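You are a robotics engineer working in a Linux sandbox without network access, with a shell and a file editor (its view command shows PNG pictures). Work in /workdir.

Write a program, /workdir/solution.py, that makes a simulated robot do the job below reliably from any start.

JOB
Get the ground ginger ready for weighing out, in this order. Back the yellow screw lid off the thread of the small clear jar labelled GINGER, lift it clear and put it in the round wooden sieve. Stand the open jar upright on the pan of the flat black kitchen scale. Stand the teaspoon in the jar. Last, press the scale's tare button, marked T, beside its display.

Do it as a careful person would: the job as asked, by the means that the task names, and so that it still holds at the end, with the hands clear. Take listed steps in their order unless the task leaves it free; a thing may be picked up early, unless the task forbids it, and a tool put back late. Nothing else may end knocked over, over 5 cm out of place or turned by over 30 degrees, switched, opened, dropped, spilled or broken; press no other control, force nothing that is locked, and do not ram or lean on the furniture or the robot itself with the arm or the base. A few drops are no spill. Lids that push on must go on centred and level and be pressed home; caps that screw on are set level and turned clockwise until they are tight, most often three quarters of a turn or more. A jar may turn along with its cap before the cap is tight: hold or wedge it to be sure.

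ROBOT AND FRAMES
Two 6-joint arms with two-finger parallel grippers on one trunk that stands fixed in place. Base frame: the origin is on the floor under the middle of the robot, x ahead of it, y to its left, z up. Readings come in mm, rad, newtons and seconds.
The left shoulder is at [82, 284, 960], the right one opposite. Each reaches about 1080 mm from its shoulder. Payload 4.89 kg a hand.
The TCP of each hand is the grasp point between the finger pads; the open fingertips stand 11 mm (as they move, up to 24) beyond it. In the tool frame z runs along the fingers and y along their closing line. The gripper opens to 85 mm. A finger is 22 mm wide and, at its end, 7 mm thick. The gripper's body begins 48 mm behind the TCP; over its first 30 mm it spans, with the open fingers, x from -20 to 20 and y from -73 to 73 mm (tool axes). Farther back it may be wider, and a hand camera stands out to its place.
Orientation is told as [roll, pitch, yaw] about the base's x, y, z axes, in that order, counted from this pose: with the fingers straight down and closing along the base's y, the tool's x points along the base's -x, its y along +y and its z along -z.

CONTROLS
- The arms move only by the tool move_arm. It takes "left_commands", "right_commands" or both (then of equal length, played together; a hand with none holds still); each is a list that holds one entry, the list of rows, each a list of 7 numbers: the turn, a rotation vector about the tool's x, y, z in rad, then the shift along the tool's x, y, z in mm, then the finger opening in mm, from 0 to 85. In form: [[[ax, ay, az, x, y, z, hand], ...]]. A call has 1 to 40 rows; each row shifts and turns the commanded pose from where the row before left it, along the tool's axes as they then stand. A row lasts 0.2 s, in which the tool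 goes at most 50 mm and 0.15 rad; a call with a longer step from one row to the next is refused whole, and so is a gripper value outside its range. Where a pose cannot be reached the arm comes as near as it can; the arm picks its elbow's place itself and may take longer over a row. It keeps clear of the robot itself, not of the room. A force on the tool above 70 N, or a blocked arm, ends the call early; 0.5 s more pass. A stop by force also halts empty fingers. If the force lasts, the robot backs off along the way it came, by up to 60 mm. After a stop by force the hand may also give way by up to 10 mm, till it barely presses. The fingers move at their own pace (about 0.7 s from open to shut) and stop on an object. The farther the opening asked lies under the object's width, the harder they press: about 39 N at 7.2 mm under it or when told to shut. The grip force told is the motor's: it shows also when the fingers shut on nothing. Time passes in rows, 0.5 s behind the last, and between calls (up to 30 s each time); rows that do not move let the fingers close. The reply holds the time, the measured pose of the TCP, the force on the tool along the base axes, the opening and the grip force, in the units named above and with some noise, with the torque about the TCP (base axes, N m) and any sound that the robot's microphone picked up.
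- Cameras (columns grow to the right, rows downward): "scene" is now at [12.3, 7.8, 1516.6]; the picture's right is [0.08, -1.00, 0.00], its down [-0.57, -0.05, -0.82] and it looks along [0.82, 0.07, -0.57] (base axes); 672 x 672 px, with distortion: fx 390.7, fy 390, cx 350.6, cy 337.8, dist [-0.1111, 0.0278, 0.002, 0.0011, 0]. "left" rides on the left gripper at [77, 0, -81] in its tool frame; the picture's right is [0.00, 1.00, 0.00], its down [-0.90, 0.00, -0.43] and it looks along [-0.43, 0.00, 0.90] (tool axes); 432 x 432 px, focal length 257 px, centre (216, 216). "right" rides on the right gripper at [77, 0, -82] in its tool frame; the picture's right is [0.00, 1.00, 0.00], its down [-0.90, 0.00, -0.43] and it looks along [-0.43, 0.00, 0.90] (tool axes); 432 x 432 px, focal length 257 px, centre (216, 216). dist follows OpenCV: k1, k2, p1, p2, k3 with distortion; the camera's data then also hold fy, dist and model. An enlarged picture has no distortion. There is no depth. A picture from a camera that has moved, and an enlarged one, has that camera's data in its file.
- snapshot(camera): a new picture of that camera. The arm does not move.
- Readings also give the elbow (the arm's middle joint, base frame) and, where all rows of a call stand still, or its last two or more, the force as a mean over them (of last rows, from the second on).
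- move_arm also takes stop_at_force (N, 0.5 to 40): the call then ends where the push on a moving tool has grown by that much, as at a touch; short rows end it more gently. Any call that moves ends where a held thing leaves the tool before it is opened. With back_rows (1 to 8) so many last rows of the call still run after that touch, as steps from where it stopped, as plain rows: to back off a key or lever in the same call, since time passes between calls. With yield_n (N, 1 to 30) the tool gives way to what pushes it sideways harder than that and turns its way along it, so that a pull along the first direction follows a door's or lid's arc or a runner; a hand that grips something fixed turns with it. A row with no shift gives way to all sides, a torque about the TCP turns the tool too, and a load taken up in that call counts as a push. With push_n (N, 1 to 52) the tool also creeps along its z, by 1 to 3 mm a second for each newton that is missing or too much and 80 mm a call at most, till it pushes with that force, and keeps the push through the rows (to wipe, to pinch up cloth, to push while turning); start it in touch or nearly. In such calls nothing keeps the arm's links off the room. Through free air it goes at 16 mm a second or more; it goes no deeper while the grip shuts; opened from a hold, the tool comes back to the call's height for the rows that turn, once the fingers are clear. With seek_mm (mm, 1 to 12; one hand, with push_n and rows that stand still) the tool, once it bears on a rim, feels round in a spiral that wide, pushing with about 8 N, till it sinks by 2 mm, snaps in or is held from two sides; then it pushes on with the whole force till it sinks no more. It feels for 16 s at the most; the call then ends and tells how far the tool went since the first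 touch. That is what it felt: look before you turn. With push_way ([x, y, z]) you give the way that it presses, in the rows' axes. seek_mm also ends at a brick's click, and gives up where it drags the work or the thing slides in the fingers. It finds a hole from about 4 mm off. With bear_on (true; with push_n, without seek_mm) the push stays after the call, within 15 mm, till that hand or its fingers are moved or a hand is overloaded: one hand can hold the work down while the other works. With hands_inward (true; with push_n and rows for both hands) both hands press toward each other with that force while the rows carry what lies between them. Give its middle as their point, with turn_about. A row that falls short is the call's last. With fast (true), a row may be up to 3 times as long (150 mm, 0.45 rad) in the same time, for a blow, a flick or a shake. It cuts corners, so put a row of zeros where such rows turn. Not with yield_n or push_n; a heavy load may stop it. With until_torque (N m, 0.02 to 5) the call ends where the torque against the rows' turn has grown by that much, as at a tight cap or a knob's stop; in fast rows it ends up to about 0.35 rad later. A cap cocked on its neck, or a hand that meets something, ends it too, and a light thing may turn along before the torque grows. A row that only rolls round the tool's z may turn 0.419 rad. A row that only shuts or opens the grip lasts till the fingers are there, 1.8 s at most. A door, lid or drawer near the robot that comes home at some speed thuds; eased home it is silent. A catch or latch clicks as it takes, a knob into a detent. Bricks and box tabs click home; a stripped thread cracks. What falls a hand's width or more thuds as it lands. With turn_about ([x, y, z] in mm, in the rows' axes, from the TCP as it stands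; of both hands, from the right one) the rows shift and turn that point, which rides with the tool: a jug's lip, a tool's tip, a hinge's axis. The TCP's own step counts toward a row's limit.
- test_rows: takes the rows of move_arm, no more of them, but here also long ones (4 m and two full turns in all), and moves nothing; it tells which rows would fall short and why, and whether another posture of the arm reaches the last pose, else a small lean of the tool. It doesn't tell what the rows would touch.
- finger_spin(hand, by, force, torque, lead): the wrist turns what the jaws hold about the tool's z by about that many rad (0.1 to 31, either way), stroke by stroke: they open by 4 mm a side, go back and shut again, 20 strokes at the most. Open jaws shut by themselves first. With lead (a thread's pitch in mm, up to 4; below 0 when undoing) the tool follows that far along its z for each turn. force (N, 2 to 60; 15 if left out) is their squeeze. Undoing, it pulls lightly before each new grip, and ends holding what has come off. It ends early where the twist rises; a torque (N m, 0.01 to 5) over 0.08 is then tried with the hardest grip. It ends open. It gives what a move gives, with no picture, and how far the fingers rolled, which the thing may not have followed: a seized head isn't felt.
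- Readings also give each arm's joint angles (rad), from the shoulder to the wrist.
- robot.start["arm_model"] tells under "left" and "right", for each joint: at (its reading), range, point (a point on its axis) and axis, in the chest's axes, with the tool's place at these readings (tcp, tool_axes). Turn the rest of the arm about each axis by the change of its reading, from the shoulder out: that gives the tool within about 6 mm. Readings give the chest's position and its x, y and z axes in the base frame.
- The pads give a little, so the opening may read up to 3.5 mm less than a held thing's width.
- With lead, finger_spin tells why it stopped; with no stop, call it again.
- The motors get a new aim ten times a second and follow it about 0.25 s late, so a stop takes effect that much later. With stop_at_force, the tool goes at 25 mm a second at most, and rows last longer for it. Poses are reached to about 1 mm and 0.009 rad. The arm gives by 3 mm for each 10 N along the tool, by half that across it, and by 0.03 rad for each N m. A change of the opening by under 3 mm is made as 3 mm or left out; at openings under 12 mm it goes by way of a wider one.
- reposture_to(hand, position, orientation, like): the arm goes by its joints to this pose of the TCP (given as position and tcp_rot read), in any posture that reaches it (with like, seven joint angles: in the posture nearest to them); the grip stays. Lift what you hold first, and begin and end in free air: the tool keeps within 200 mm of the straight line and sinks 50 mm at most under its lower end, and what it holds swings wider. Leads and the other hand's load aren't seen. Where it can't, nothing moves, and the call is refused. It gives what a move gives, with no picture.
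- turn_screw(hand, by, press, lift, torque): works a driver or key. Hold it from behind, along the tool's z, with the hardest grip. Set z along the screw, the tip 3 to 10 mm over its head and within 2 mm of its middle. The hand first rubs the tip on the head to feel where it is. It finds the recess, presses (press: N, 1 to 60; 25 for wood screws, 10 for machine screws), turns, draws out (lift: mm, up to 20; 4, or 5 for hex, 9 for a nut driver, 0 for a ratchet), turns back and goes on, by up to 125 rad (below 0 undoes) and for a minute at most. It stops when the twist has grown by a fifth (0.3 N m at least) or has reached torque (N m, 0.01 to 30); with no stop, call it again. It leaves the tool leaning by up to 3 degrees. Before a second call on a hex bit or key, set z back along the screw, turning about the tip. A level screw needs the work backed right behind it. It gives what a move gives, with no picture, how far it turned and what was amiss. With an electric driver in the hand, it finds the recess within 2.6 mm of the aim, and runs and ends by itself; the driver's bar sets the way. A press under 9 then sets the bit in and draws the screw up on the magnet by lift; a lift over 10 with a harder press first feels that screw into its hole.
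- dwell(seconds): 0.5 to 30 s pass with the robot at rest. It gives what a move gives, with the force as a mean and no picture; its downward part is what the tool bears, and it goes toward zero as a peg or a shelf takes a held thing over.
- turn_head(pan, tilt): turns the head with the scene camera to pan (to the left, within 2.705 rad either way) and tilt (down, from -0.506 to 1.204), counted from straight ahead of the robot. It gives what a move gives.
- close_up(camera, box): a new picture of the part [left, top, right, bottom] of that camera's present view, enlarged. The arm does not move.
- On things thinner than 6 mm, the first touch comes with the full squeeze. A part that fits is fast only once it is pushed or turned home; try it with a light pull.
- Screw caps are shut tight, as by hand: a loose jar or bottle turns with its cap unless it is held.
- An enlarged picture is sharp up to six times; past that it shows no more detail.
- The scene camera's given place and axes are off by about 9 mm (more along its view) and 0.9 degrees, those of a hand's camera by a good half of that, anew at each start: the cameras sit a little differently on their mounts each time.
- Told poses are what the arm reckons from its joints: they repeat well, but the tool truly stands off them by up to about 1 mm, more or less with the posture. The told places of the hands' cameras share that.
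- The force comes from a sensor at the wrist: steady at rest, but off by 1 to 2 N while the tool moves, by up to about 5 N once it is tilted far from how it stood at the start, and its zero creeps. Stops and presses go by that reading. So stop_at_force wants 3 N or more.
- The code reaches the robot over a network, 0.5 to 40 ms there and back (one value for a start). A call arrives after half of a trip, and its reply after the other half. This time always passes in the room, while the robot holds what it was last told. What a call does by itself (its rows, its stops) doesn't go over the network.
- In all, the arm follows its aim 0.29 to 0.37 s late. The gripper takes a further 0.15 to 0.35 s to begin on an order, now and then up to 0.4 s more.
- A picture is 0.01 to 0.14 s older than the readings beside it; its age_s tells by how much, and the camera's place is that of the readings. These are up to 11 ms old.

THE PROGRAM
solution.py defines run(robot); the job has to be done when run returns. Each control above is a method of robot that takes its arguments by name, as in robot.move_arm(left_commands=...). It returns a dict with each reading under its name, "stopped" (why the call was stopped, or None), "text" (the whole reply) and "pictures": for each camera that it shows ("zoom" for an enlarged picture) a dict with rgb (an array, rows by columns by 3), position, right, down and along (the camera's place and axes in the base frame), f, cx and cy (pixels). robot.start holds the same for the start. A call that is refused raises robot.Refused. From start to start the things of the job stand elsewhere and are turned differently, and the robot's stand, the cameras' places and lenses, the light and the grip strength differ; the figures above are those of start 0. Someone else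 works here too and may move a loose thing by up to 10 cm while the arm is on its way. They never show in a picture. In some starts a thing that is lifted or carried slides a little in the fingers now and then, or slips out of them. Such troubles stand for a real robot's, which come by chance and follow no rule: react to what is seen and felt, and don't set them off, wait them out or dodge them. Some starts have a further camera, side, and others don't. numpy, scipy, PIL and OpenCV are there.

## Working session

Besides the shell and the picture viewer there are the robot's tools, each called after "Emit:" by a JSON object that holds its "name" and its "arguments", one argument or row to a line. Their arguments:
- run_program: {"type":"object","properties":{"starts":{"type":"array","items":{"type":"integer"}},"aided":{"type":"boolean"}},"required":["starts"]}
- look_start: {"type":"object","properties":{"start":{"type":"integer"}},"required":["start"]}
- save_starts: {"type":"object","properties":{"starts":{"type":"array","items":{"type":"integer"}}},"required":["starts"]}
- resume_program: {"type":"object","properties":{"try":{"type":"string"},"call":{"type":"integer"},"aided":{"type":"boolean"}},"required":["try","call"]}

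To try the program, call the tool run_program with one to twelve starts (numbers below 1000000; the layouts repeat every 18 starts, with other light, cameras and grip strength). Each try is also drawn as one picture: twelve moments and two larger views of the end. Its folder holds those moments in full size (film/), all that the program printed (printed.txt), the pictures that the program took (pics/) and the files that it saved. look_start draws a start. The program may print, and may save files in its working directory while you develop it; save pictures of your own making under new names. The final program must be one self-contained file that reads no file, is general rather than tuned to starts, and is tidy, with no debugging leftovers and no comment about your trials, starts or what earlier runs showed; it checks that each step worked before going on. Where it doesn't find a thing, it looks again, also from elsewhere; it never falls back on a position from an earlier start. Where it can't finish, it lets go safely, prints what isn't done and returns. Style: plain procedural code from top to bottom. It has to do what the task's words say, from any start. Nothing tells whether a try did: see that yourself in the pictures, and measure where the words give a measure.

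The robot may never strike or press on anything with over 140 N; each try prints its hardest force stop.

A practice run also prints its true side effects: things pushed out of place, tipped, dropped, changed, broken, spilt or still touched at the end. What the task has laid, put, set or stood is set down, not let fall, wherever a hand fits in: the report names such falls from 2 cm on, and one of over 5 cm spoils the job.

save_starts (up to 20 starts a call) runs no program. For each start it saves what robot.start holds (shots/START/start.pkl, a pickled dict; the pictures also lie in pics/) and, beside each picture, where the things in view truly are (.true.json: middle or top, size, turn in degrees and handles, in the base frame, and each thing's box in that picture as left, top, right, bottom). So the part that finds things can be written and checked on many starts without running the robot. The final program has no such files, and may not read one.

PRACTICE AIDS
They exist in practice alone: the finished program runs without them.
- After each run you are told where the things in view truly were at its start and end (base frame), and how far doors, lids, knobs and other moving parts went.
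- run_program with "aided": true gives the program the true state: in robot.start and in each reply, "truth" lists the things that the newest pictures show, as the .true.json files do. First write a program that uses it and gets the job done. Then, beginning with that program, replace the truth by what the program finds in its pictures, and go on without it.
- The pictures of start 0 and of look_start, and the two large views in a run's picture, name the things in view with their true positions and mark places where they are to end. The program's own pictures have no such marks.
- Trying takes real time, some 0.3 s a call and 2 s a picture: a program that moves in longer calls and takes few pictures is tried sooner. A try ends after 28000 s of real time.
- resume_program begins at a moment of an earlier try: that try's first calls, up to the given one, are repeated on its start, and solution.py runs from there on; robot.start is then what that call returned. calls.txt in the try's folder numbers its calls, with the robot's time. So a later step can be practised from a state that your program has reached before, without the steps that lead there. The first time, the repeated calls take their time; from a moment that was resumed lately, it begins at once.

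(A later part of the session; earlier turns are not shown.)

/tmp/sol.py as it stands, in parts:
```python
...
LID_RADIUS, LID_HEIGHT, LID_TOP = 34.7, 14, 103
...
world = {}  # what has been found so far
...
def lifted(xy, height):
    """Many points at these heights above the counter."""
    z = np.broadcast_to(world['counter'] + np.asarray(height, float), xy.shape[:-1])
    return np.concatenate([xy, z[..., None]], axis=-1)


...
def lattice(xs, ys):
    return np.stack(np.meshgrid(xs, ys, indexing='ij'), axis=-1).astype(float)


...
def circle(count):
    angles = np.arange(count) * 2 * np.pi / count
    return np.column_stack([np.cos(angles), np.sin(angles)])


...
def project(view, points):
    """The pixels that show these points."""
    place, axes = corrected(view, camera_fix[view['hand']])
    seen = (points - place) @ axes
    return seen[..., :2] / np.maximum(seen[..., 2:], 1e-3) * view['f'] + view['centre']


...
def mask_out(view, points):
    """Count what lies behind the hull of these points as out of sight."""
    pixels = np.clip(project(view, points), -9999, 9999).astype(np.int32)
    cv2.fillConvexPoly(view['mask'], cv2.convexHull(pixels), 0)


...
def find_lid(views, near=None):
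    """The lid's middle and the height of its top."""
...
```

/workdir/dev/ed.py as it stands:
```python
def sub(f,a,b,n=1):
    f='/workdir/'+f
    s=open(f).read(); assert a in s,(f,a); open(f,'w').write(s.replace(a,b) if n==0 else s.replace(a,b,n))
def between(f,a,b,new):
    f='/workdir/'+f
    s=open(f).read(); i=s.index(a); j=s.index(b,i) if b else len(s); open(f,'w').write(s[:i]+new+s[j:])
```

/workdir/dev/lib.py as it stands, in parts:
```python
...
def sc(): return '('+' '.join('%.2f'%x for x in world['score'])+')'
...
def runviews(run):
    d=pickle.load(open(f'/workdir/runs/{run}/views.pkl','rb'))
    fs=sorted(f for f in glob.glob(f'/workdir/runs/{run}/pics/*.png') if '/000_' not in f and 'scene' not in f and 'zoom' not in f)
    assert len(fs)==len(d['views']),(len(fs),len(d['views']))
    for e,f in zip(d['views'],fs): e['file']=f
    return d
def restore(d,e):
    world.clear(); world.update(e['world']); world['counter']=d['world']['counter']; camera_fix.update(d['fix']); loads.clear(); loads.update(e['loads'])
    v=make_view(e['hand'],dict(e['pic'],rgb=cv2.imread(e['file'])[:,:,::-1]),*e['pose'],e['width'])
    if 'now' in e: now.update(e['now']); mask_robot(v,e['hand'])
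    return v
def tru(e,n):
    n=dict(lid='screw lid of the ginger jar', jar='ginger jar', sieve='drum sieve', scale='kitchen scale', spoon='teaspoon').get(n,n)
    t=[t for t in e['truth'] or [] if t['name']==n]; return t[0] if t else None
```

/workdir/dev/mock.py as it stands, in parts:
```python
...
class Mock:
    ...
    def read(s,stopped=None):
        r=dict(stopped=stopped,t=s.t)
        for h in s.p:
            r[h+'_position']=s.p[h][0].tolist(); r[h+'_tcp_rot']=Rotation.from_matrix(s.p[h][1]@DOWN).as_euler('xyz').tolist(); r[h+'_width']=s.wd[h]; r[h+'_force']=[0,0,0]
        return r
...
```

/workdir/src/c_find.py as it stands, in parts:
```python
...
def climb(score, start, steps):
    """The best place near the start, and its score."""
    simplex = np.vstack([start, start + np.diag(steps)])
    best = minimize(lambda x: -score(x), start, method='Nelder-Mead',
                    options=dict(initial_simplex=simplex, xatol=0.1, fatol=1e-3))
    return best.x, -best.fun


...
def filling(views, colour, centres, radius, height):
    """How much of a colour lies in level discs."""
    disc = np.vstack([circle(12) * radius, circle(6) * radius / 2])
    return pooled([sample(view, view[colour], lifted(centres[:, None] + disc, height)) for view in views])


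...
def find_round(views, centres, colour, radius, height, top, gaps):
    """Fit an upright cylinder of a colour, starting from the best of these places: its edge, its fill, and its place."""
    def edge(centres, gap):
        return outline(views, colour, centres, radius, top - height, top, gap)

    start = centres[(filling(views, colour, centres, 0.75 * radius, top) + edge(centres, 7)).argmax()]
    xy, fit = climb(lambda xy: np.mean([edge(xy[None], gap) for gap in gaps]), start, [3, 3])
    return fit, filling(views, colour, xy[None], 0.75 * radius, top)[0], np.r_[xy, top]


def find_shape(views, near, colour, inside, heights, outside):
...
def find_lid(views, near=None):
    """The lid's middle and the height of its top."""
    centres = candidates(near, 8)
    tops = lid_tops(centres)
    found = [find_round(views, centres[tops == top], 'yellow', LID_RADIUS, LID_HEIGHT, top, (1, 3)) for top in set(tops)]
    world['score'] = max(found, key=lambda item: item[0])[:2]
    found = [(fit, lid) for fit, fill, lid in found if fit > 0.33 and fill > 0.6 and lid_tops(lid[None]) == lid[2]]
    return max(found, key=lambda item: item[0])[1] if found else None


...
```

```bash
cd /workdir; cat src/g_job.py; cat dev/build.sh
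```

```text
# ---------------------------------------------------------------- the survey

def survey(robot):
    """Look over the counter with both hands, set up their cameras and find everything."""
    move(robot, 'left', (at((600, 340), 330), tool(15, 0)))
    views = [look(robot, 'left')]
    orientation = Rotation.from_matrix(tool(10, 45, 180) @ DOWN).as_euler('xyz').tolist()
    position = at((570, -260), 320).tolist()
    now.update(robot.reposture_to(hand='right', position=position, orientation=orientation, like=WRIST_UP))
    views.append(look(robot, 'right'))
    for xy, height, angles in (((700, -120), 250, (40, 45, 230)), ((600, -40), 270, (35, 60, 165))):
        move(robot, 'right', (at(xy, height), tool(*angles)))
        views.append(look(robot, 'right'))
    move(robot, 'right', resting('right'))
    for xy, height, angles in (((690, 260), 290, (-75, 0)), ((700, 130), 250, (-170, -25)),
                               ((800, 280), 260, (-165, -35))):
        move(robot, 'left', (at(xy, height), tool(*angles)))
        views.append(look(robot, 'left'))
    calibrate(views)
    fan = find_fan(views)
    if fan is not None:
        world['fan'] = fan
    for name in ('lid', 'sieve', 'scale', 'spoon'):
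        found = FINDERS[name](views)
        if found is None:
            search(robot, name)
        else:
            world[name] = found
        if name == 'lid':  # from here on the jar only hides things, or passes for them
            for view in views:
                mask_out(view, column(world['lid'][:2] + circle(16) * (JAR_RADIUS + 3), LID_TOP + 2))
    map_clutter(views)


# ---------------------------------------------------------------- opening the jar

def side_grip(xy, base, heading):
    """The right hand's pose round the jar."""
    return at(xy, base + 52), tool(heading, 72, 180)


def lid_grip(xy, heading):
    """The left hand's pose for turning the lid, straight from above."""
    return at(xy, LID_TOP + 4), tool(heading, 0, 180)


def top_grips(xy, height):
    """The left hand's poses from above on something round, the most upright first."""
    return [(at(xy, height), tool(outward('left', xy) + turn, pitch, 180))
            for pitch in (0, 12, 22, 32, 42) for turn in (30, 55, -30, 15, -55, 80, -80, -15)]


def hold_jar(hand, xy, base, top):
    heights = base + np.linspace(8, top - 8, 5)
    hold(hand, np.vstack([lifted(xy[:2] + circle(10) * (JAR_RADIUS - 8), height) for height in heights]), 8)


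def hold_lid(xy, top):
    hold('left', lifted(xy[:2] + circle(10) * (LID_RADIUS - 8), top - LID_HEIGHT / 2), 8)


def opening_headings(xy):
    """Headings for the right hand on the jar and for the middle of the left hand's strokes; None without room."""
    room = obstacles('lid')

    def gap(headings):
        right = side_grip(xy, 0, headings[0])
        strokes = [lid_grip(xy, headings[1] + turn) for turn in (-STROKE / 2, STROKE / 2)]
        left = [raised(strokes[0], 60), *strokes, raised(strokes[1], 35)]
        return min(clearance('right', [backed(right, 120), right], room, 85, other=ASIDE),
                   clearance('left', left, room, 80, other=right))

    straight = outward('right', xy)
    options = [(straight + turn, straight + turn + more) for turn in (0, 10, -10, 20, -20, 30) for more in (0, 12)]
    return choose(options, gap, wanted=4, least=2)


def bare_spots(reaches):
    """Bare places on the counter, outside the sieve and off the scale, within each hand's distance of its shoulder."""
    spots = world['bare']
    ok = (distances(spots, world['sieve']) > SIEVE_RADIUS) & (floor_under(spots) == 0)
    for hand, reach in reaches.items():
        ok &= distances(spots, SHOULDER[hand]) < reach
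    return spots[ok]


def bring_jar_closer(robot):
    """With the left hand, move the shut jar to a bare spot where both hands can work on it."""
    room, spots = obstacles('lid'), bare_spots(dict(left=790, right=950))
    free = room.query(lifted(spots, 10))[0]
    ok = (free > JAR_RADIUS + 20) & (distances(spots, world['sieve']) > SIEVE_RADIUS + 100)
    cost = distances(spots, world['lid']) - 2 * np.minimum(free, 90)
    spot = next((spot for spot in spots[ok][np.argsort(cost[ok])][:200:4] if opening_headings(spot) is not None), None)
    if spot is None:
        raise Failed('there is no free spot where both hands reach the jar')

    def gap(start):
        end = shifted(start, world['lid'], spot)
        poses = [backed(start, 110), start, raised(start, 50), raised(end, 50), end, backed(end, 110)]
        return clearance('left', poses, room, 85)

    goal = choose(top_grips(world['lid'], LID_TOP - LID_HEIGHT), gap, least=-15)
    if goal is None:
        raise Failed('the jar is out of reach')
    grip(robot, 'left', 85)
    goal = close_in(robot, 'left', 'lid', goal, (110, 70, 40, 0))
    if goal is None:
        return
    move(robot, 'left', goal)
    with suppress(Slipped):
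        if shut_on(robot, 'left', JAR_RADIUS):
            hold_jar('left', world['lid'], 0, LID_TOP)
            goal = shifted(pose('left'), world['lid'], spot)
            route = carry_route('left', goal, room, (30, 50, 80, 120))
            if route is None:
                raise Failed('there is no free way for the jar')
            for end in route:
                move(robot, 'left', end, 20)
            set_down(robot, 'left', goal)
    world['lid'][:2] = pose('left')[0][:2]
    let_go(robot, 'left', 85, 110)
    find_again(robot, 'lid', look(robot, 'left'))


def take_jar(robot, name, heading, watcher=None):
    """Close the right hand round the jar, going by its 'lid' or by the open 'jar'; False if it has to be tried anew."""
    grip(robot, 'right', 85)
    base = world['jar'][2] if name == 'jar' else 0
    goal = close_in(robot, 'right', name, side_grip(world[name], base, heading), (120, 85, 55, 25, 0), watcher)
    if goal is None:
        return False
    move(robot, 'right', goal)
    if shut_on(robot, 'right', JAR_RADIUS):
        hold_jar('right', pose('right')[0], base, JAR_HEIGHT)
        return True
    let_go(robot, 'right')
    search(robot, name)
    return False


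def steady_jar(robot):
    """Take hold of the shut jar with the right hand; gives the heading for the middle of the left hand's strokes."""
    for _ in range(8):
        headings = opening_headings(world['lid'])
        if headings is None:
            rest(robot, 'right')
            bring_jar_closer(robot)
            continue
        rest(robot, 'left')
        if take_jar(robot, 'lid', headings[0]):
            return headings[1]
    raise Failed('the jar could not be taken hold of')


def unscrew_lid(robot):
    """Hold the jar with the right hand, and turn the lid with the left till it follows a light pull."""
    heading = steady_jar(robot)
    start = lid_grip(world['lid'], heading - STROKE / 2)
    travel(robot, 'left', raised(start, 45))
    if move(robot, 'left', start, touch=10):
        raise Failed('the left hand does not get onto the lid')
    for stroke in range(16):
        if not shut_on(robot, 'left', LID_RADIUS):
            raise Failed('the left hand does not get a grip on the lid')
        move(robot, 'left', (pose('left')[0], tool(heading + STROKE / 2, 0, 180)))
        follows = stroke >= 2 and not move(robot, 'left', raised(pose('left'), 18), 1.5, touch=6)
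        if follows or emptied('left'):
            break
        grip(robot, 'left', 80)
        move(robot, 'left', start)
    else:
        raise Failed('the lid does not come off its thread')
    world['jar'] = np.r_[world['lid'][:2], 0]
    hold_lid(pose('left')[0], LID_TOP + pose('left')[0][2] - start[0][2])


# ---------------------------------------------------------------- the lid into the sieve

def pick_up_lid(robot):
    """Pick the lid up from where it has fallen; False if it has to be tried anew."""
    if 'right' in loads:
        let_go(robot, 'right')
        rest(robot, 'right')
    if world['lid'][2] == LID_TOP:  # back on the jar, it may have caught the thread
        del world['jar']
        unscrew_lid(robot)
        return True
    room = obstacles('lid')
    goal = choose(top_grips(world['lid'], world['lid'][2] + 6),
                  lambda goal: clearance('left', [backed(goal, 90), goal, raised(goal, 30)], room, 85), least=-15)
    if goal is None:
        raise Failed('the lid lies out of reach')
    grip(robot, 'left', 85)
    goal = close_in(robot, 'left', 'lid', goal, (90, 55, 25))
    if goal is None:
        return False
    move(robot, 'left', goal, 4, touch=5)
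    if shut_on(robot, 'left', LID_RADIUS):
        hold_lid(world['lid'], world['lid'][2])
        return True
    let_go(robot, 'left', 85, 90)
    search(robot, 'lid')
    return False


def lower_lid_into_sieve(robot):
    """Lay the held lid on the sieve's mesh; False if it has to be tried anew."""
    room = obstacles()
    options = []
    for _, axes in top_grips(world['sieve'], 0):
        lid = loads['left'][:, :3] @ axes.T
        options.append((at(world['sieve'] - lid.mean(axis=0)[:2], SIEVE_FLOOR + 7 - lid[:, 2].min()), axes))
    goal = choose(options, lambda goal: clearance('left', [backed(goal, 130), goal], room, 80), least=-15)
    if goal is None:
        raise Failed('the sieve is out of reach')
    goal = close_in(robot, 'left', 'sieve', goal, (130, 95, 65))
    if goal is None:
        return False
    set_down(robot, 'left', goal)
    if pose('left')[0][2] > goal[0][2] + 22:  # it rests on the rim
        move(robot, 'left', backed(goal, 130), 20)
        return False
    let_go(robot, 'left', 80, 130)
    return True


def lay_lid_in_sieve(robot):
    """Lift the lid clear and lay it in the sieve, till it is seen there."""
    for _ in range(10):
        with suppress(Slipped):
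            if 'left' not in loads and not pick_up_lid(robot):
                continue
            if 'lid' in world:
                del world['lid']
                move(robot, 'left', raised(pose('left'), 18), 10)
            if not lower_lid_into_sieve(robot):
                continue
        if opening['left'] == 0:
            let_go(robot, 'left', 85, 60)
        world['lid'] = np.r_[pose('left')[0][:2], 0]
        view = look(robot, 'left')
        lid, sieve = find_lid([view]), find_sieve([view], world['sieve'])
        if lid is None or sieve is None:
            search(robot, 'sieve')
            search(robot, 'lid')
        else:
            world.update(lid=lid, sieve=sieve)
        if apart(world['lid'], world['sieve']) < SIEVE_RADIUS - LID_RADIUS + 5:
            return
    raise Failed('the lid does not get into the sieve')


# ---------------------------------------------------------------- the jar onto the scale

def jar_grips(xy, base, turns):
    return [side_grip(xy, base, outward('right', xy) + turn) for turn in turns]


def carry_jar_to_pan(robot):
    """Carry the held jar to the pan and set it down. If it slides in the fingers short of the scale, put it back."""
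    start, before, room = pose('right'), look(robot, 'right'), obstacles('jar', 'scale')
    ginger = lifted(world['jar'][:2] + lattice(range(-27, 28), range(-27, 28)), world['jar'][2] + GINGER_DEPTH)
    for _ in range(4):
        scale = world['scale']
        pan = placed(scale, PAN)
        goal = choose(jar_grips(pan, SCALE_HEIGHT, (0, 10, -10, 20, 30)),
                      lambda goal: clearance('right', [raised(goal, 25), goal, backed(goal, 120)], room, 85, ASIDE),
                      least=-15)
        route = goal and carry_route('right', goal, room, goal[0][2] - pose('right')[0][2] + np.array([22, 40, 70]))
        if route is None:
            raise Failed('there is no free way for the jar to the scale')
        short_of_scale = [end for end in zip(*line('right', *route, 5, 1)) if off_scale(end[0]) > JAR_RADIUS + 12]
        for end in route[:1] + short_of_scale[-1:]:
            move(robot, 'right', end, 15)
            if likeness(before, look(robot, 'right'), ginger, 6) < 0.65:
                move(robot, 'right', shifted((end[0], start[1]), end[0], start[0]), 15)
                set_down(robot, 'right', start)
                return
        move(robot, 'right', route[1], 15)
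        find_again(robot, 'scale', look_down_at(robot, at(pan, 0), 400))
        if not differ(scale, world['scale']):
            break
    set_down(robot, 'right', goal)


def take_open_jar(robot):
    """Close the right hand round the open jar, with the left camera watching; False if it has to be tried anew."""
    jar = world['jar']
    look_down_at(robot, at(jar, GINGER_DEPTH), 330)
    room = obstacles('jar')
    goal = choose(jar_grips(jar, jar[2], (0, 10, -10, 20, -20, 30)),
                  lambda goal: clearance('right', [backed(goal, 120), goal], room, 85), wanted=5, least=-10)
    if goal is None:
        raise Failed('the open jar is out of reach')
    return take_jar(robot, 'jar', bearing(goal[1][:, 2]), 'left')


def stand_jar_on_scale(robot):
    """Set the jar on the pan, till it is seen standing there."""
    for _ in range(8):
        if 'right' not in loads:
            view = look_down_at(robot, at(world['jar'], GINGER_DEPTH), 320)
            find_again(robot, 'scale', view)
            find_again(robot, 'jar', view)
            if apart(world['jar'], placed(world['scale'], PAN)) < 30:
                return
            if not take_open_jar(robot):
                continue
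        rest(robot, 'left')
        with suppress(Slipped):
            carry_jar_to_pan(robot)
        world['jar'] = np.r_[pose('right')[0][:2], floor_under(pose('right')[0])]
        let_go(robot, 'right')
        rest(robot, 'right')
    raise Failed('the jar does not get onto the pan')


# ---------------------------------------------------------------- the spoon into the jar

def spoon_grip(spoon, along, lean, skew=0):
    """The left hand's pose with its fingertips down beside the handle, leaning away from the bowl."""
    axes = tool(spoon[2] + 180 + skew, -lean)
    tips = at(placed(spoon, [along, 0]), floor_under(spoon) + FINGER_HALF * abs(axes[2, 0]))
    return tips - axes[:, 2] * fingertip(30), axes


def choose_spoon_grip(along, leans, least):
    """A grip at this place on the handle, with one of these leans, that leaves the least gap; else None."""
    room = obstacles('spoon', 'scale') if floor_under(world['spoon']) else obstacles('spoon')
    return choose([spoon_grip(world['spoon'], along, lean, skew) for skew in (0, 12, -12) for lean in leans],
                  lambda goal: clearance('left', [backed(goal, 90), goal, raised(goal, 40)], room, 30),
                  wanted=8, least=least)


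def pick_up_spoon(robot, goal):
    """Pinch the spoon's handle and lift it; False if it has to be tried anew."""
    grip(robot, 'left', 30)
    goal = close_in(robot, 'left', 'spoon', goal, (90, 60, 35, 12))
    if goal is None:
        return False
    move(robot, 'left', raised(goal, -5), 2, touch=4)
    if not 1.5 < grip(robot, 'left', 0) < 13:
        let_go(robot, 'left', 30, 90)
        search(robot, 'spoon')
        return False
    position, axes = pose('left')
    spoon = world.pop('spoon')
    towards_bowl = np.cross(UP, axes[:, 1])[:2]
    middle = position[:2] + towards_bowl * ((spoon[:2] - position[:2]) @ towards_bowl)
    hold('left', lifted(middle + np.linspace(-58, 58, 11)[:, None] * towards_bowl, floor_under(spoon) + 8), 12)
    move(robot, 'left', raised(pose('left'), 40), 10)
    return True


def lay_spoon_closer(robot):
    """Move the spoon, held anyhow, to a bare spot where it can be taken the right way."""
    goal = choose_spoon_grip(SPOON_NECK, (0, 15, -15, 25, -25, -35, -45), -20)
    if goal is None:
        raise Failed('the spoon is out of reach')
    lean = np.degrees(np.arcsin(goal[1][:, 2] @ way(world['spoon'][2])))
    room, spots = obstacles('spoon'), bare_spots(dict(left=740))
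    spots = spots[np.argsort(-room.query(lifted(spots, 5))[0])][:60:3]

    def gap(place):
        free = room.query(lifted(placed(place, [[-70, 0], [0, 0], [70, 0]]), 5))[0].min() - 15
        grips = spoon_grip(place, SPOON_NECK, lean), spoon_grip(place, SPOON_PINCH, 25)
        return min(free, *(clearance('left', [backed(end, 90), end], room, 30) for end in grips))

    turns = (120, -120, 80, -80, 40, -40)
    place = choose([np.r_[spot, outward('left', spot) + turn] for spot in spots for turn in turns], gap)
    if place is None:
        raise Failed('there is no free spot for the spoon')
    if pick_up_spoon(robot, goal):
        goal = spoon_grip(place, SPOON_NECK, lean)
        travel(robot, 'left', raised(goal, 30))
        set_down(robot, 'left', goal)
        let_go(robot, 'left', 30, 90)
        world['spoon'] = place


def lower_spoon_into_jar(robot, before):
    """Stand the held spoon in the jar, bowl down; False if the jar is not where the picture from before shows it."""
    ends = loads['left'][[0, -1], :3]
    towards_bowl = (ends[1] - ends[0]) / np.linalg.norm(ends[1] - ends[0])
    tip = ends[1] + 12 * towards_bowl
    pitch = np.degrees(np.arctan2(towards_bowl[0], towards_bowl[2]))
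    room, foot = obstacles('jar', 'scale'), at(world['jar'], world['jar'][2] + 22)
    options = [tool(outward('left', foot) + turn, pitch) for turn in (0, -15, 15, -30, 30)]
    goal = choose([(foot - axes @ tip, axes) for axes in options],
                  lambda goal: clearance('left', [raised(goal, 115), goal, backed(goal, 100)], room, 30))
    if goal is None:
        raise Failed('the spoon cannot be brought over the jar')
    travel(robot, 'left', raised(goal, 115))
    across = np.outer(np.arange(-50, 51, 2), way(bearing(foot - before['place']) + 90))
    if likeness(before, look(robot, 'right'), foot + across[:, None] + np.outer(np.arange(-22, 40, 2), UP)) < 0.7:
        return False
    move(robot, 'left', goal, touch=4)
    if pose('left')[0][2] > goal[0][2] + 25:  # it has met the rim
        move(robot, 'left', raised(goal, 115), 20)
        return False
    let_go(robot, 'left', 24, 100)
    return True


def look_at_scale(robot):
    """The right camera's view from its resting place, without the left hand or its shadow in it."""
    rest(robot, 'left')
    return look(robot, 'right')


def stand_spoon_in_jar(robot):
    """Put the spoon in the jar, till its handle is seen sticking out and the scale shows another weight."""
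    before = look_at_scale(robot)
    for _ in range(10):
        with suppress(Slipped):
            if 'left' not in loads:
                goal = choose_spoon_grip(SPOON_PINCH, (25, 32, 18), 0)
                if goal is None or placed(world['spoon'], [SPOON_PINCH, 0])[0] < world['edge']:
                    lay_spoon_closer(robot)
                    continue
                if not pick_up_spoon(robot, goal):
                    continue
            if not lower_spoon_into_jar(robot, before):
                stand_jar_on_scale(robot)
                before = look_at_scale(robot)
                continue
        last = pose('left')[0]
        after = look_at_scale(robot)
        if new_handle(before, after) > 0.38 and likeness(before, after, display_points()) < 0.6:
            return
        grip(robot, 'left', 85)
        search(robot, 'spoon', last)
    raise Failed('the spoon does not get into the jar')


# ---------------------------------------------------------------- taring, and the whole job

def press_tare(robot):
    """Press the button with an edge of the shut right fingers, till the display's writing is as short as "0 g"."""
    grip(robot, 'right', 0)
    edge = np.array([-9, 0, fingertip(0) - 0.5])
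    for attempt in range(6):
        button, room = placed(world['scale'], BUTTON), obstacles('scale')
        options = [tool(outward('right', button) + turn, pitch, 180) for pitch in (35, 45) for turn in (0, -15, 15, 30)]
        goal = choose([(at(button, SCALE_HEIGHT + 3) - axes @ edge, axes) for axes in options],
                      lambda goal: clearance('right', [backed(goal, 110), goal], room, 1))
        if goal is None:
            raise Failed('the tare button is out of reach')
        goal = close_in(robot, 'right', 'scale', goal, (110,))
        if goal is None:
            continue
        move(robot, 'right', raised(goal, 12), 20)
        move(robot, 'right', raised(goal, -10), 1.5, touch=6 + attempt)
        move(robot, 'right', raised(goal, 12), 10)
        move(robot, 'right', backed(goal, 110), 20)
        if writing_width(look(robot, 'right')) < 33:
            return
    raise Failed('the display does not show 0 g')


def withdraw(robot):
    """Set down whatever is still held, let go and take both hands away."""
    for hand in ('left', 'right'):
        try:
            if hand in loads:
                move(robot, hand, raised(pose(hand), -300), touch=5)
            if opening[hand] == 0 and now[hand + '_width'] > 3:
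                let_go(robot, hand, 85, 60)
            rest(robot, hand)
        except (Failed, robot.Refused) as trouble:
            print(f'The {hand} hand stays where it is: {trouble}.')


def run(robot):
    now.update(robot.start)
    world['counter'] = 900.0  # a worktop's usual height, until it is measured
    for hand in ('left', 'right'):
        camera_fix[hand], opening[hand] = np.zeros(6), 85
    steps = [(survey, 'find the things'),
             (unscrew_lid, 'unscrew the lid'),
             (lay_lid_in_sieve, 'put the lid in the sieve'),
             (stand_jar_on_scale, 'stand the jar on the scale'),
             (stand_spoon_in_jar, 'stand the spoon in the jar'),
             (press_tare, 'press the tare button')]
    for number, (step, words) in enumerate(steps):
        try:
            step(robot)
        except (Failed, robot.Refused) as trouble:
            print(f'Not done: {", ".join(words for _, words in steps[number:])} ({trouble}).')
            break
        print(f'Done: {words}.')
    withdraw(robot)
#!/bin/bash
cd /workdir
if [ "$1" = final ]; then cat src/*.py | grep -v "world\['score'\]" > solution.py; else cat src/*.py dev/debug.py > solution.py; fi
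python -c "import ast;ast.parse(open('solution.py').read())" && wc -l solution.py
```

```bash
cd /workdir; cat dev/t20.py; cat dev/inject.py; cat dev/build_inject.py; cat dev/debug.py; awk 'length>120 {print FILENAME": "FNR": "length}' src/*.py
```

```text
import sys; sys.path.insert(0,'dev')
exec(open('dev/lib.py').read())
for f in sorted(glob.glob('runs/019_*/views.pkl')+glob.glob('runs/020_start10[12459]/views.pkl')):
    run=f.split('/')[1]; d=runviews(run); o=[]
    for e in d['views']:
        n='lid' if 'lay_lid' in e['where'] and 'lower_lid' not in e['where'] or 'pick_up_lid' in e['where'] else 'jar' if e['hand']=='left' and ('stand_jar' in e['where'] and 'carry' not in e['where'] or 'take_jar' in e['where']) else None
        if not n: continue
        v=restore(d,e); t=tru(e,n); x=FINDERS[n]([v],None if e['where'].startswith('lay_lid') else world[n])
        o.append(f"{n} {'None' if x is None else '%.0f/%.0f'%(apart(x,t['centre']),x[2])}{sc()}")
    print(run,' '.join(o)[:600])

# ===== fault injection for development
import os as _os
_PLAN = {
 100: ('drop', 'lay_lid_in_sieve', 0, 1.0), 101: ('drop', 'lower_lid_into_sieve', 0, 0.45), 102: ('drop', 'lower_lid_into_sieve', 0, 0.25),
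 103: ('drop', 'lower_spoon_into_jar', -1, 0.7), 104: ('drop', 'carry_jar_to_pan', 1, 0.6), 105: ('drop', 'lower_spoon_into_jar', -1, 0.88),
 106: ('belief', 'lid', (60, -60)), 107: ('belief', 'sieve', (-60, 70)), 108: ('belief', 'scale', (50, -70)), 109: ('drop', 'lower_lid_into_sieve', 0, 0.65),
}
def _stack():
    f, n = _sys._getframe(1), []
    while f: n.append(f.f_code.co_name); f = f.f_back
    return n
_KEY = None
def _key(robot):
    j = [t for t in robot.start['truth'] if t['name'] == 'ginger jar'][0]['centre']
    return _JARS.get((round(j[0]), round(j[1])))
_JARS = #JARS#
_seen = [0]
def _inject(s, **kw):
    h = 'left' if 'left_commands' in kw else 'right'; rows = kw[h + '_commands'][0]; plan = _KEY
    if plan and plan[0] == 'drop' and h in loads and _seen[0] < 99 and plan[1] in _stack():
        far = np.linalg.norm(np.sum(np.array(rows)[:, 3:6], axis=0)) > 100 and len(rows) > 3
        if _seen[0] == plan[2] or plan[2] < 0 and far and abs(np.sum(np.array(rows)[:, :3])) > 0.2:
            _seen[0] = 99; n = max(1, round(len(rows) * plan[3]))
            s._r.move_arm(**{h + '_commands': [rows[:n]]})
            s._r.move_arm(**{h + '_commands': [[[0] * 6 + [min(85, now[h + '_width'] + 14)]]]})
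            if h == 'left': r = s._r.move_arm(**{h + '_commands': [[[0] * 6 + [0]]]})
            else: r = dict(s._r.dwell(seconds=0.5), right_width=60)
            _log('INJECTED drop', np.array(r[h + '_position']))
            return dict(r, stopped='the held thing left the tool')
        _seen[0] += 1
    return s._r.move_arm(**kw)
_old_init = _Proxy.__init__
class _Faulty:
    def __init__(s, robot): s._r = robot; s.start = robot.start; s.Refused = robot.Refused
    def move_arm(s, **kw): return _inject(s, **kw)
    def __getattr__(s, n): return getattr(s._r, n)
_survey, _run2 = survey, run
def survey(robot):
    _survey(robot)
    if _KEY and _KEY[0] == 'belief': world[_KEY[1]][:2] += _KEY[2]
def run(robot):
    global _KEY
    _KEY = _PLAN.get(_key(robot)); print('inject', _KEY)
    _run2(_Faulty(robot))
import pickle,glob,json,sys,subprocess
J={}
for s in map(int,sys.argv[1:]):
    T=json.load(open(glob.glob(f'/workdir/shots/{s%18}/pics/*scene.true.json')[0]))
    T=T if isinstance(T,list) else T.get('things',T)
    j=[t for t in T if t['name']=='ginger jar'][0]['centre']; J[(round(j[0]),round(j[1]))]=s
print(J)
subprocess.run('/workdir/dev/build.sh')
open('/workdir/solution.py','a').write(open('/workdir/dev/inject.py').read().replace('#JARS#',repr(J)))


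# ===== development wrapper (not part of the final program)
import pickle as _pk, traceback as _tb, sys as _sys, copy as _copy
np.set_printoptions(precision=1, suppress=True, linewidth=200)
_LOG, _VIEWS, _N = [], [], [0]
def _log(*a):
    _LOG.append('%3d %6.1f ' % (_N[0], now.get('t', 0)) + ' '.join(str(x) for x in a))
def _where():
    f, names = _sys._getframe(2), []
    while f and f.f_code.co_name not in ('run', '_run'):
        if f.f_code.co_name[0] not in '_<': names.append(f.f_code.co_name)
        f = f.f_back
    return '<'.join(names[:3])
class _Proxy:
    def __init__(s, robot): s._r = robot; s.start = robot.start; s.Refused = robot.Refused
    def __getattr__(s, name):
        def _call(**kw):
            r = getattr(s._r, name)(**kw); _N[0] += 1
            if name != 'snapshot':
                h = 'left' if 'left_commands' in kw or kw.get('hand') == 'left' else 'right'
                heard = [l for l in r['text'].split('\n') if 'heard' in l]
                _log(h[0].upper(), _where(), np.array(r[h + '_position']), 'F', np.array(r[h + '_force']), 'w', r[h + '_width'], (r['stopped'] or '')[:110], *heard)
            return r
        return _call
_TRUE = dict(lid='screw lid of the ginger jar', jar='ginger jar', sieve='drum sieve', scale='kitchen scale', spoon='teaspoon')
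def _wrap_finder(name, fn):
    def _f(views, near=None):
        x = fn(views, near)
        t = [t for t in now.get('truth', []) if t['name'] == _TRUE[name]]
        err = '' if not t else 'true %s tilt %s' % (t[0]['centre'], t[0].get('tilt')) + ('' if x is None else ' err %.1f' % apart(x, t[0]['centre']))
        _log('   find', name, views[0]['hand'], x, ' '.join('%.2f' % v for v in world['score']), err)
        return x
    return _f
for _k in list(FINDERS):
    FINDERS[_k] = globals()['find_' + _k] = _wrap_finder(_k, FINDERS[_k])
_like = likeness
def likeness(*a):
    x = _like(*a); _log('   likeness %.2f' % x); return x
_nh = new_handle
def new_handle(*a):
    x = _nh(*a); _log('   handle %.2f' % x); return x
_ww = writing_width
def writing_width(*a):
    x = _ww(*a); _log('   writing %.1f' % x); return x
_look = look
def look(robot, hand):
    v = _look(robot, hand)
    _VIEWS.append(dict(n=_N[0], hand=hand, pic={k: x for k, x in now['pictures'][hand].items() if k != 'rgb'}, pose=pose(hand), now={k: x for k, x in now.items() if k.endswith(('_position', '_tcp_rot', '_width'))}, width=now[hand + '_width'],
                       where=_where(), truth=now.get('truth'), loads=_copy.deepcopy(loads), world={k: _copy.deepcopy(x) for k, x in world.items() if k not in ('clutter', 'bare')}))
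    return v
_choose = choose
def choose(options, gap, *a, **kw):
    gaps = []
    def _g(o):
        gaps.append(gap(o)); return gaps[-1]
    x = _choose(options, _g, *a, **kw)
    if len(gaps) > 1 or not gaps or gaps[0] < 20: _log('   choose', _where(), 'none' if x is None else '', 'n', len(gaps), 'last %.0f max %.0f' % (gaps[-1], max(gaps)) if gaps else '')
    return x
_run = run
RESUME = None
#RESUME#
def _resume(robot):
    d = _pk.load(open('/workdir/runs/%s/views.pkl' % RESUME[0], 'rb')) if len(RESUME) < 4 else RESUME[3]
    e = [v for v in d['views'] if v['n'] <= RESUME[1]][-1]
    world.update(clutter=d['world']['clutter'], bare=d['world']['bare'], edge=d['world'].get('edge', 570)); world.update(e['world']); world['counter'] = d['world']['counter']
    camera_fix.update(d['fix']); loads.update(e['loads'])
    for h in opening: opening[h] = 0 if h in loads else round(now[h + '_width']); gripped[h] = now[h + '_width']
def run(robot):
    if RESUME:
        globals()['survey'] = _resume
        for k in RESUME[2]: globals()[k] = lambda robot: None
    try:
        _run(_Proxy(robot))
    except Exception:
        print(_tb.format_exc()[-1500:])
    open('debug.txt', 'w').write('\n'.join(_LOG) + '\n')
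    _pk.dump(dict(views=_VIEWS, fix=camera_fix, world=world), open('views.pkl', 'wb'))
src/c_find.py: 49: 121
src/c_find.py: 95: 121
```

```bash
cd /workdir; python - <<'E'
exec(open('dev/ed.py').read())
sub('src/c_find.py','''    """Fit an upright cylinder of a colour, starting from the best of these places: its edge, its fill, and its place."""''','''    """Fit an upright cylinder of a colour, starting from the best of these places: its edge, fill and place."""''')
sub('src/c_find.py','''    found = [find_round(views, centres[tops == top], 'yellow', LID_RADIUS, LID_HEIGHT, top, (1, 3)) for top in set(tops)]
''','''    found = [find_round(views, centres[tops == top], 'yellow', LID_RADIUS, LID_HEIGHT, top, (1, 3))
             for top in np.unique(tops)]
''')
sub('src/c_find.py','fit > 0.33 and fill > 0.6','fit > 0.25 and fill > 0.6')
E
awk 'length>120 {print FILENAME": "FNR": "length}' src/*.py; OMP_NUM_THREADS=1 python dev/t20.py 2>&1 | cut -c1-420; python dev/build_inject.py 100 105 109
```

```text
019_start56 lid 1/30(0.98 1.00) jar 2/18(0.92 0.96)
019_start57 lid 1/30(0.95 1.00)
019_start58 lid 2/30(0.97 1.00) jar 1/18(0.96 0.99)
019_start59 lid 1/30(0.95 1.00) jar 2/18(0.96 0.98)
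019_start60 lid 3/30(0.47 0.99) jar 0/18(0.92 0.96)
019_start61 lid 0/30(0.75 1.00) jar 1/18(0.89 0.93)
019_start62 lid 0/30(0.97 1.00) jar 1/18(0.94 0.97)
019_start63 lid 1/30(0.93 1.00) jar 1/18(0.95 0.96)
019_start64 lid 1/30(0.85 1.00) jar 3/18(0.98 0.98)
019_start65 lid 1/30(0.96 1.00) jar 1/18(0.53 0.77)
019_start66 lid 1/30(0.95 1.00) jar 1/18(0.93 0.96)
019_start67 lid 1/30(0.87 1.00) jar 2/18(0.94 0.96)
020_start101 lid 0/14(0.93 1.00) lid 2/14(0.72 0.88) lid 2/14(0.74 0.94) lid 2/14(0.71 0.94) lid 1/30(0.98 1.00) jar 1/0(0.97 0.99) jar 2/0(0.98 0.98) jar 1/0(0.96 0.99) jar 2/0(0.96 0.99) jar 2/0(0.95 0.98) jar 2/0(0.95 0.99) jar 1/0(0.96 0.99) jar 2/18(0.55 0.80)
020_start102 lid 1/14(0.93 1.00) lid 1/14(0.98 1.00) lid 2/14(0.94 1.00) lid 2/14(0.84 1.00) lid 0/30(0.95 1.00) jar 2/0(0.93 0.97) jar 2/0(0.92 0.95) jar 2/0(0.91 0.95) jar 2/0(0.90 0.95) jar 2/0(0.91 0.95) jar 2/0(0.89 0.93) jar 1/0(0.89 0.92) jar 2/18(0.94 0.97)
020_start104 lid 0/30(0.97 1.00) jar 2/0(0.98 0.99) jar 1/0(0.98 0.98) jar 1/0(0.98 0.98) jar 1/0(0.98 0.98) jar 1/0(0.98 0.98) jar 1/0(0.98 0.98) jar 1/0(0.98 0.99) jar 2/18(0.95 0.96)
020_start105 lid 1/30(0.87 1.00) jar 2/18(0.99 1.00) jar None(0.03 0.06) jar None(0.22 0.00)
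020_start109 lid 3/14(0.67 0.80) lid 12/14(0.30 0.83) lid 12/14(0.29 0.83) lid 2/14(0.64 0.69) lid 2/14(0.63 0.70) lid 12/14(0.31 0.82) lid 12/14(0.31 0.83) lid 3/14(0.66 0.71) lid None(0.21 0.33) lid None(0.58 0.52) lid None(0.58 0.52) lid 12/14(0.30 0.83) lid 12/14(0.31 0.82) lid 2/14(0.65 0.69) lid 2/14(0.64 0.69) lid 12/14(0.31 0.83) lid 12/14(0.31 0.83) lid 2/14(0.65 0.69) lid 2/14(0.65 0.69)
1442 solution.py
{(838, 72): 100, (776, 303): 105, (800, 111): 109}
```

```bash
cd /workdir; cat dev/lib.py | head -60; cat > dev/t21.py <<'E'
import sys; sys.path.insert(0,'dev')
exec(open('dev/lib.py').read())
d=runviews('020_start109'); ims=[]
for e in d['views']:
    if not ('lay_lid' in e['where'] and 'lower_lid' not in e['where'] or 'pick_up_lid' in e['where']): continue
    v=restore(d,e); t=tru(e,'lid'); x=find_lid([v],None if e['where'].startswith('lay_lid') else world['lid'])
    im=v['rgb'].copy(); y=np.dstack([(v['yellow']*255*(0.5+0.5*v['mask'])).astype(np.uint8)]*3)
    for p,c in ((t['centre'],(255,0,0)),(x,(0,255,0))):
        if p is None: continue
        px=project(v,lifted(np.array(p[:2])+circle(40)*LID_RADIUS,14))
        for q in px: cv2.circle(y,tuple(int(a) for a in q),1,c,-1)
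    ims.append(np.vstack([im,y])); print(e['n'],e['where'],x,sc())
    if len(ims)==4: break
cv2.imwrite('dev/t.png',np.hstack(ims)[...,::-1])
E
OMP_NUM_THREADS=1 python dev/t21.py
```

```text
import glob,pickle,time,sys
_src=''.join(open(f).read() for f in sorted(glob.glob('/workdir/src/*.py')))
open('/tmp/sol.py','w').write(_src)
exec(compile(_src,'/tmp/sol.py','exec'))
STARTS=[0,4,8,19,20,21,23,24,25,27,28,29,30,31,32]
np.set_printoptions(precision=1,suppress=True,linewidth=200)
def load(s):
    log=pickle.load(open(glob.glob(f'/workdir/runs/00[89]_start{s}/log.pkl')[0],'rb'))
    T={}
    for e in log:
        for t in e['truth']: T[t['name']]=t
    world.clear(); world['counter']=900.; camera_fix.update(left=np.zeros(6),right=np.zeros(6))
    V=[dict(make_view(e['hand'],e['pic'],*e['pose'],e['width']),tag=e['tag']) for e in log]
    calibrate(V)
    return V,T
def sc(): return '('+' '.join('%.2f'%x for x in world['score'])+')'
def wrap(a): return (a+180)%360-180
def runviews(run):
    d=pickle.load(open(f'/workdir/runs/{run}/views.pkl','rb'))
    fs=sorted(f for f in glob.glob(f'/workdir/runs/{run}/pics/*.png') if '/000_' not in f and 'scene' not in f and 'zoom' not in f)
    assert len(fs)==len(d['views']),(len(fs),len(d['views']))
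    for e,f in zip(d['views'],fs): e['file']=f
    return d
def restore(d,e):
    world.clear(); world.update(e['world']); world['counter']=d['world']['counter']; camera_fix.update(d['fix']); loads.clear(); loads.update(e['loads'])
    v=make_view(e['hand'],dict(e['pic'],rgb=cv2.imread(e['file'])[:,:,::-1]),*e['pose'],e['width'])
    if 'now' in e: now.update(e['now']); mask_robot(v,e['hand'])
    return v
def tru(e,n):
    n=dict(lid='screw lid of the ginger jar', jar='ginger jar', sieve='drum sieve', scale='kitchen scale', spoon='teaspoon').get(n,n)
    t=[t for t in e['truth'] or [] if t['name']==n]; return t[0] if t else None
57 lay_lid_in_sieve [762.8 173.8  14. ] (0.67 0.80)
62 close_in<pick_up_lid<lay_lid_in_sieve [776.1 174.3  14. ] (0.30 0.83)
64 close_in<pick_up_lid<lay_lid_in_sieve [776.  174.7  14. ] (0.29 0.83)
66 close_in<pick_up_lid<lay_lid_in_sieve [764.7 174.7  14. ] (0.64 0.69)
```

View /workdir/dev/t.png

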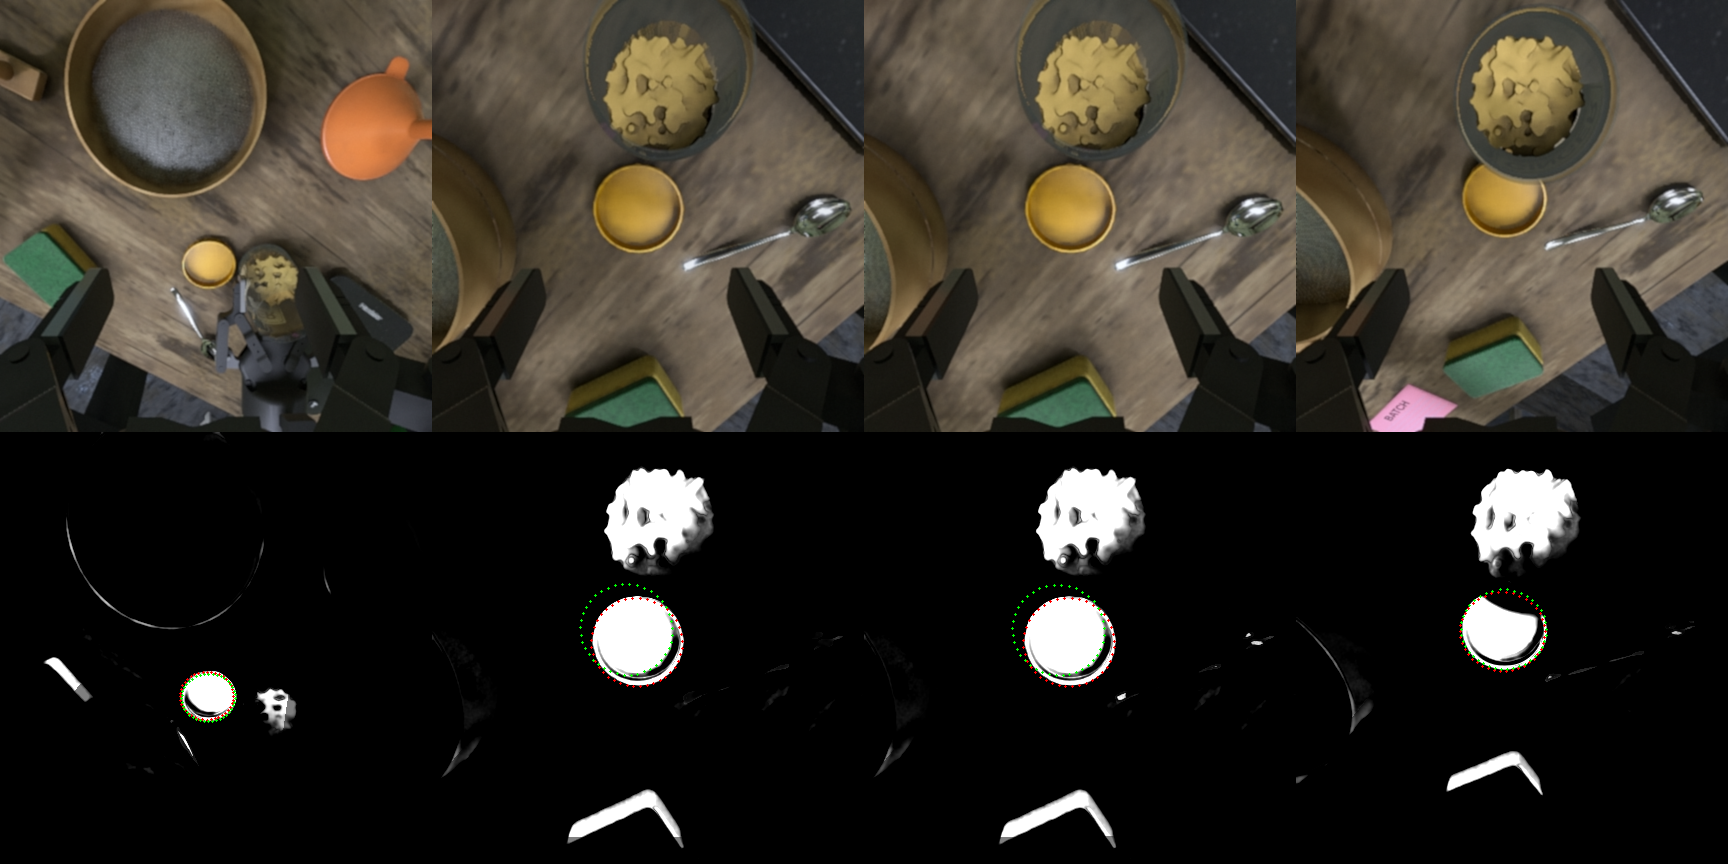

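```bash
cd /workdir; python - <<'E'
exec(open('dev/ed.py').read())
sub('src/c_find.py','''    start = centres[(filling(views, colour, centres, 0.75 * radius, top) + edge(centres, 7)).argmax()]
    xy, fit = climb(lambda xy: np.mean([edge(xy[None], gap) for gap in gaps]), start, [3, 3])
''','''    start = centres[(filling(views, colour, centres, 0.75 * radius, top) + edge(centres, 7)).argmax()]
    centres = start + lattice(np.arange(-10, 11, 2), np.arange(-10, 11, 2)).reshape(-1, 2)
    start = centres[sum(edge(centres, gap) for gap in gaps).argmax()]
    xy, fit = climb(lambda xy: np.mean([edge(xy[None], gap) for gap in gaps]), start, [1, 1])
''')
sub('src/c_find.py','fit > 0.25 and fill > 0.6','fit > 0.33 and fill > 0.6')
E
OMP_NUM_THREADS=1 python dev/t20.py 2>&1 | cut -c1-420; ls dev/*.py
```

```text
019_start56 lid 1/30(0.98 1.00) jar 2/18(0.92 0.96)
019_start57 lid 1/30(0.95 1.00)
019_start58 lid 2/30(0.97 1.00) jar 1/18(0.96 0.99)
019_start59 lid 1/30(0.95 1.00) jar 2/18(0.96 0.98)
019_start60 lid 3/30(0.47 0.99) jar 0/18(0.92 0.96)
019_start61 lid 1/30(0.75 1.00) jar 1/18(0.89 0.93)
019_start62 lid 0/30(0.97 1.00) jar 1/18(0.94 0.97)
019_start63 lid 1/30(0.93 1.00) jar 1/18(0.95 0.96)
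019_start64 lid 1/30(0.85 1.00) jar 2/18(0.98 0.98)
019_start65 lid 1/30(0.96 1.00) jar 1/18(0.53 0.77)
019_start66 lid 1/30(0.95 1.00) jar 1/18(0.93 0.96)
019_start67 lid 1/30(0.87 1.00) jar 2/18(0.94 0.96)
020_start101 lid 0/14(0.93 1.00) lid 2/14(0.72 0.88) lid 2/14(0.74 0.94) lid 2/14(0.71 0.94) lid 1/30(0.98 1.00) jar 1/0(0.97 0.99) jar 2/0(0.98 0.98) jar 1/0(0.96 0.99) jar 2/0(0.96 0.99) jar 2/0(0.95 0.98) jar 2/0(0.95 0.99) jar 1/0(0.96 0.99) jar 2/18(0.55 0.80)
020_start102 lid 1/14(0.93 1.00) lid 1/14(0.98 1.00) lid 2/14(0.94 1.00) lid 2/14(0.84 1.00) lid 0/30(0.95 1.00) jar 2/0(0.93 0.97) jar 2/0(0.92 0.96) jar 2/0(0.91 0.95) jar 2/0(0.90 0.95) jar 2/0(0.91 0.95) jar 2/0(0.89 0.93) jar 2/0(0.89 0.92) jar 2/18(0.94 0.97)
020_start104 lid 0/30(0.97 1.00) jar 2/0(0.98 0.98) jar 1/0(0.98 0.98) jar 1/0(0.98 0.98) jar 1/0(0.98 0.98) jar 1/0(0.98 0.98) jar 1/0(0.98 0.98) jar 1/0(0.98 0.99) jar 3/18(0.95 0.96)
020_start105 lid 1/30(0.87 1.00) jar 2/18(0.99 1.00) jar None(0.03 0.00) jar None(0.22 0.04)
020_start109 lid 3/14(0.67 0.80) lid 2/14(0.93 0.80) lid 2/14(0.93 0.80) lid 2/14(0.64 0.69) lid 2/14(0.63 0.70) lid 2/14(0.94 0.79) lid 2/14(0.94 0.79) lid 2/14(0.66 0.71) lid 2/14(0.65 0.69) lid None(0.58 0.52) lid None(0.58 0.52) lid 2/14(0.94 0.80) lid 2/14(0.93 0.79) lid 2/14(0.65 0.69) lid 2/14(0.64 0.69) lid 1/14(0.94 0.79) lid 2/14(0.93 0.79) lid 2/14(0.65 0.69) lid 2/14(0.65 0.69)
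dev/base.py
dev/brief.py
dev/build_inject.py
dev/cache_worlds.py
dev/debug.py
dev/ed.py
dev/g.py
dev/inject.py
dev/k.py
dev/lib.py
dev/mock.py
dev/mock_extra.py
dev/o.py
dev/o2.py
dev/o3.py
dev/per.py
dev/plot.py
dev/resume.py
dev/sheet.py
dev/survey_collect.py
dev/t1.py
dev/t10.py
dev/t11.py
dev/t12.py
dev/t13.py
dev/t14.py
dev/t15.py
dev/t16.py
dev/t17.py
dev/t18.py
dev/t19.py
dev/t2.py
dev/t20.py
dev/t21.py
dev/t3.py
dev/t4.py
dev/t5.py
dev/t6.py
dev/t7.py
dev/t8.py
dev/t9.py
dev/tile.py
dev/viewlog.py
```

```bash
cd /workdir; python - <<'E'
exec(open('dev/ed.py').read())
sub('src/c_find.py','fit > 0.33 and fill > 0.6','fit > max(0.33, 1 - fill)')
E
cat > dev/t22.py <<'E'
import sys; sys.path.insert(0,'dev')
exec(open('dev/lib.py').read())
out=[]
for f in sorted(glob.glob('runs/019_*/views.pkl')):
    run=f.split('/')[1]; d=runviews(run); o=[]
    for e in d['views']:
        if e['hand']!='left' or 'scale' not in e['world']: continue
        v=restore(d,e); t=tru(e,'lid')
        if t is not None:
            c=np.array(t['centre']); mask_out(v,np.vstack([np.column_stack([c[:2]+circle(16)*40,np.full(16,c[2]+dz)]) for dz in (-9,9)]))
        x=find_lid([v]); out.append((sum(world['score']),sc(),run,e['n'],e['where'],x))
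for o in sorted(out,key=lambda o:-o[0])[:14]: print(*o[1:])
print(len(out), sum(o[-1] is not None for o in out))
E
OMP_NUM_THREADS=1 python dev/t22.py
```

```text
(0.37 0.77) 019_start57 87 look_down_at<search<find_again [ 758.9 -278.4   32. ]
(0.39 0.75) 019_start66 90 look_down_at<carry_jar_to_pan<stand_jar_on_scale [ 838.1 -130.7   32. ]
(0.36 0.73) 019_start57 85 look_down_at<carry_jar_to_pan<stand_jar_on_scale [ 756.  -277.8   32. ]
(0.32 0.77) 019_start65 72 look_down_at<carry_jar_to_pan<stand_jar_on_scale None
(0.40 0.65) 019_start59 89 look_down_at<carry_jar_to_pan<stand_jar_on_scale [ 776.4 -163.9   32. ]
(0.37 0.67) 019_start64 89 look_down_at<carry_jar_to_pan<stand_jar_on_scale [ 781.3 -165.    32. ]
(0.37 0.67) 019_start57 74 look_down_at<search<find_again [ 777.8 -148.7   32. ]
(0.37 0.66) 019_start61 91 look_down_at<carry_jar_to_pan<stand_jar_on_scale [821.9 -45.9  32. ]
(0.38 0.60) 019_start60 72 look_down_at<carry_jar_to_pan<stand_jar_on_scale None
(0.35 0.60) 019_start57 72 look_down_at<carry_jar_to_pan<stand_jar_on_scale None
(0.28 0.53) 019_start56 73 look_down_at<carry_jar_to_pan<stand_jar_on_scale None
(0.31 0.50) 019_start63 73 look_down_at<carry_jar_to_pan<stand_jar_on_scale None
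(0.15 0.65) 019_start57 54 close_in<lower_lid_into_sieve<lay_lid_in_sieve None
(0.10 0.68) 019_start62 76 close_in<lower_lid_into_sieve<lay_lid_in_sieve None
166 7
```

```bash
cd /workdir; awk 'length>120 {print FILENAME": "FNR": "length}' src/*.py; python dev/build_inject.py 100 105 109
```

```text
1444 solution.py
{(838, 72): 100, (776, 303): 105, (800, 111): 109}
```

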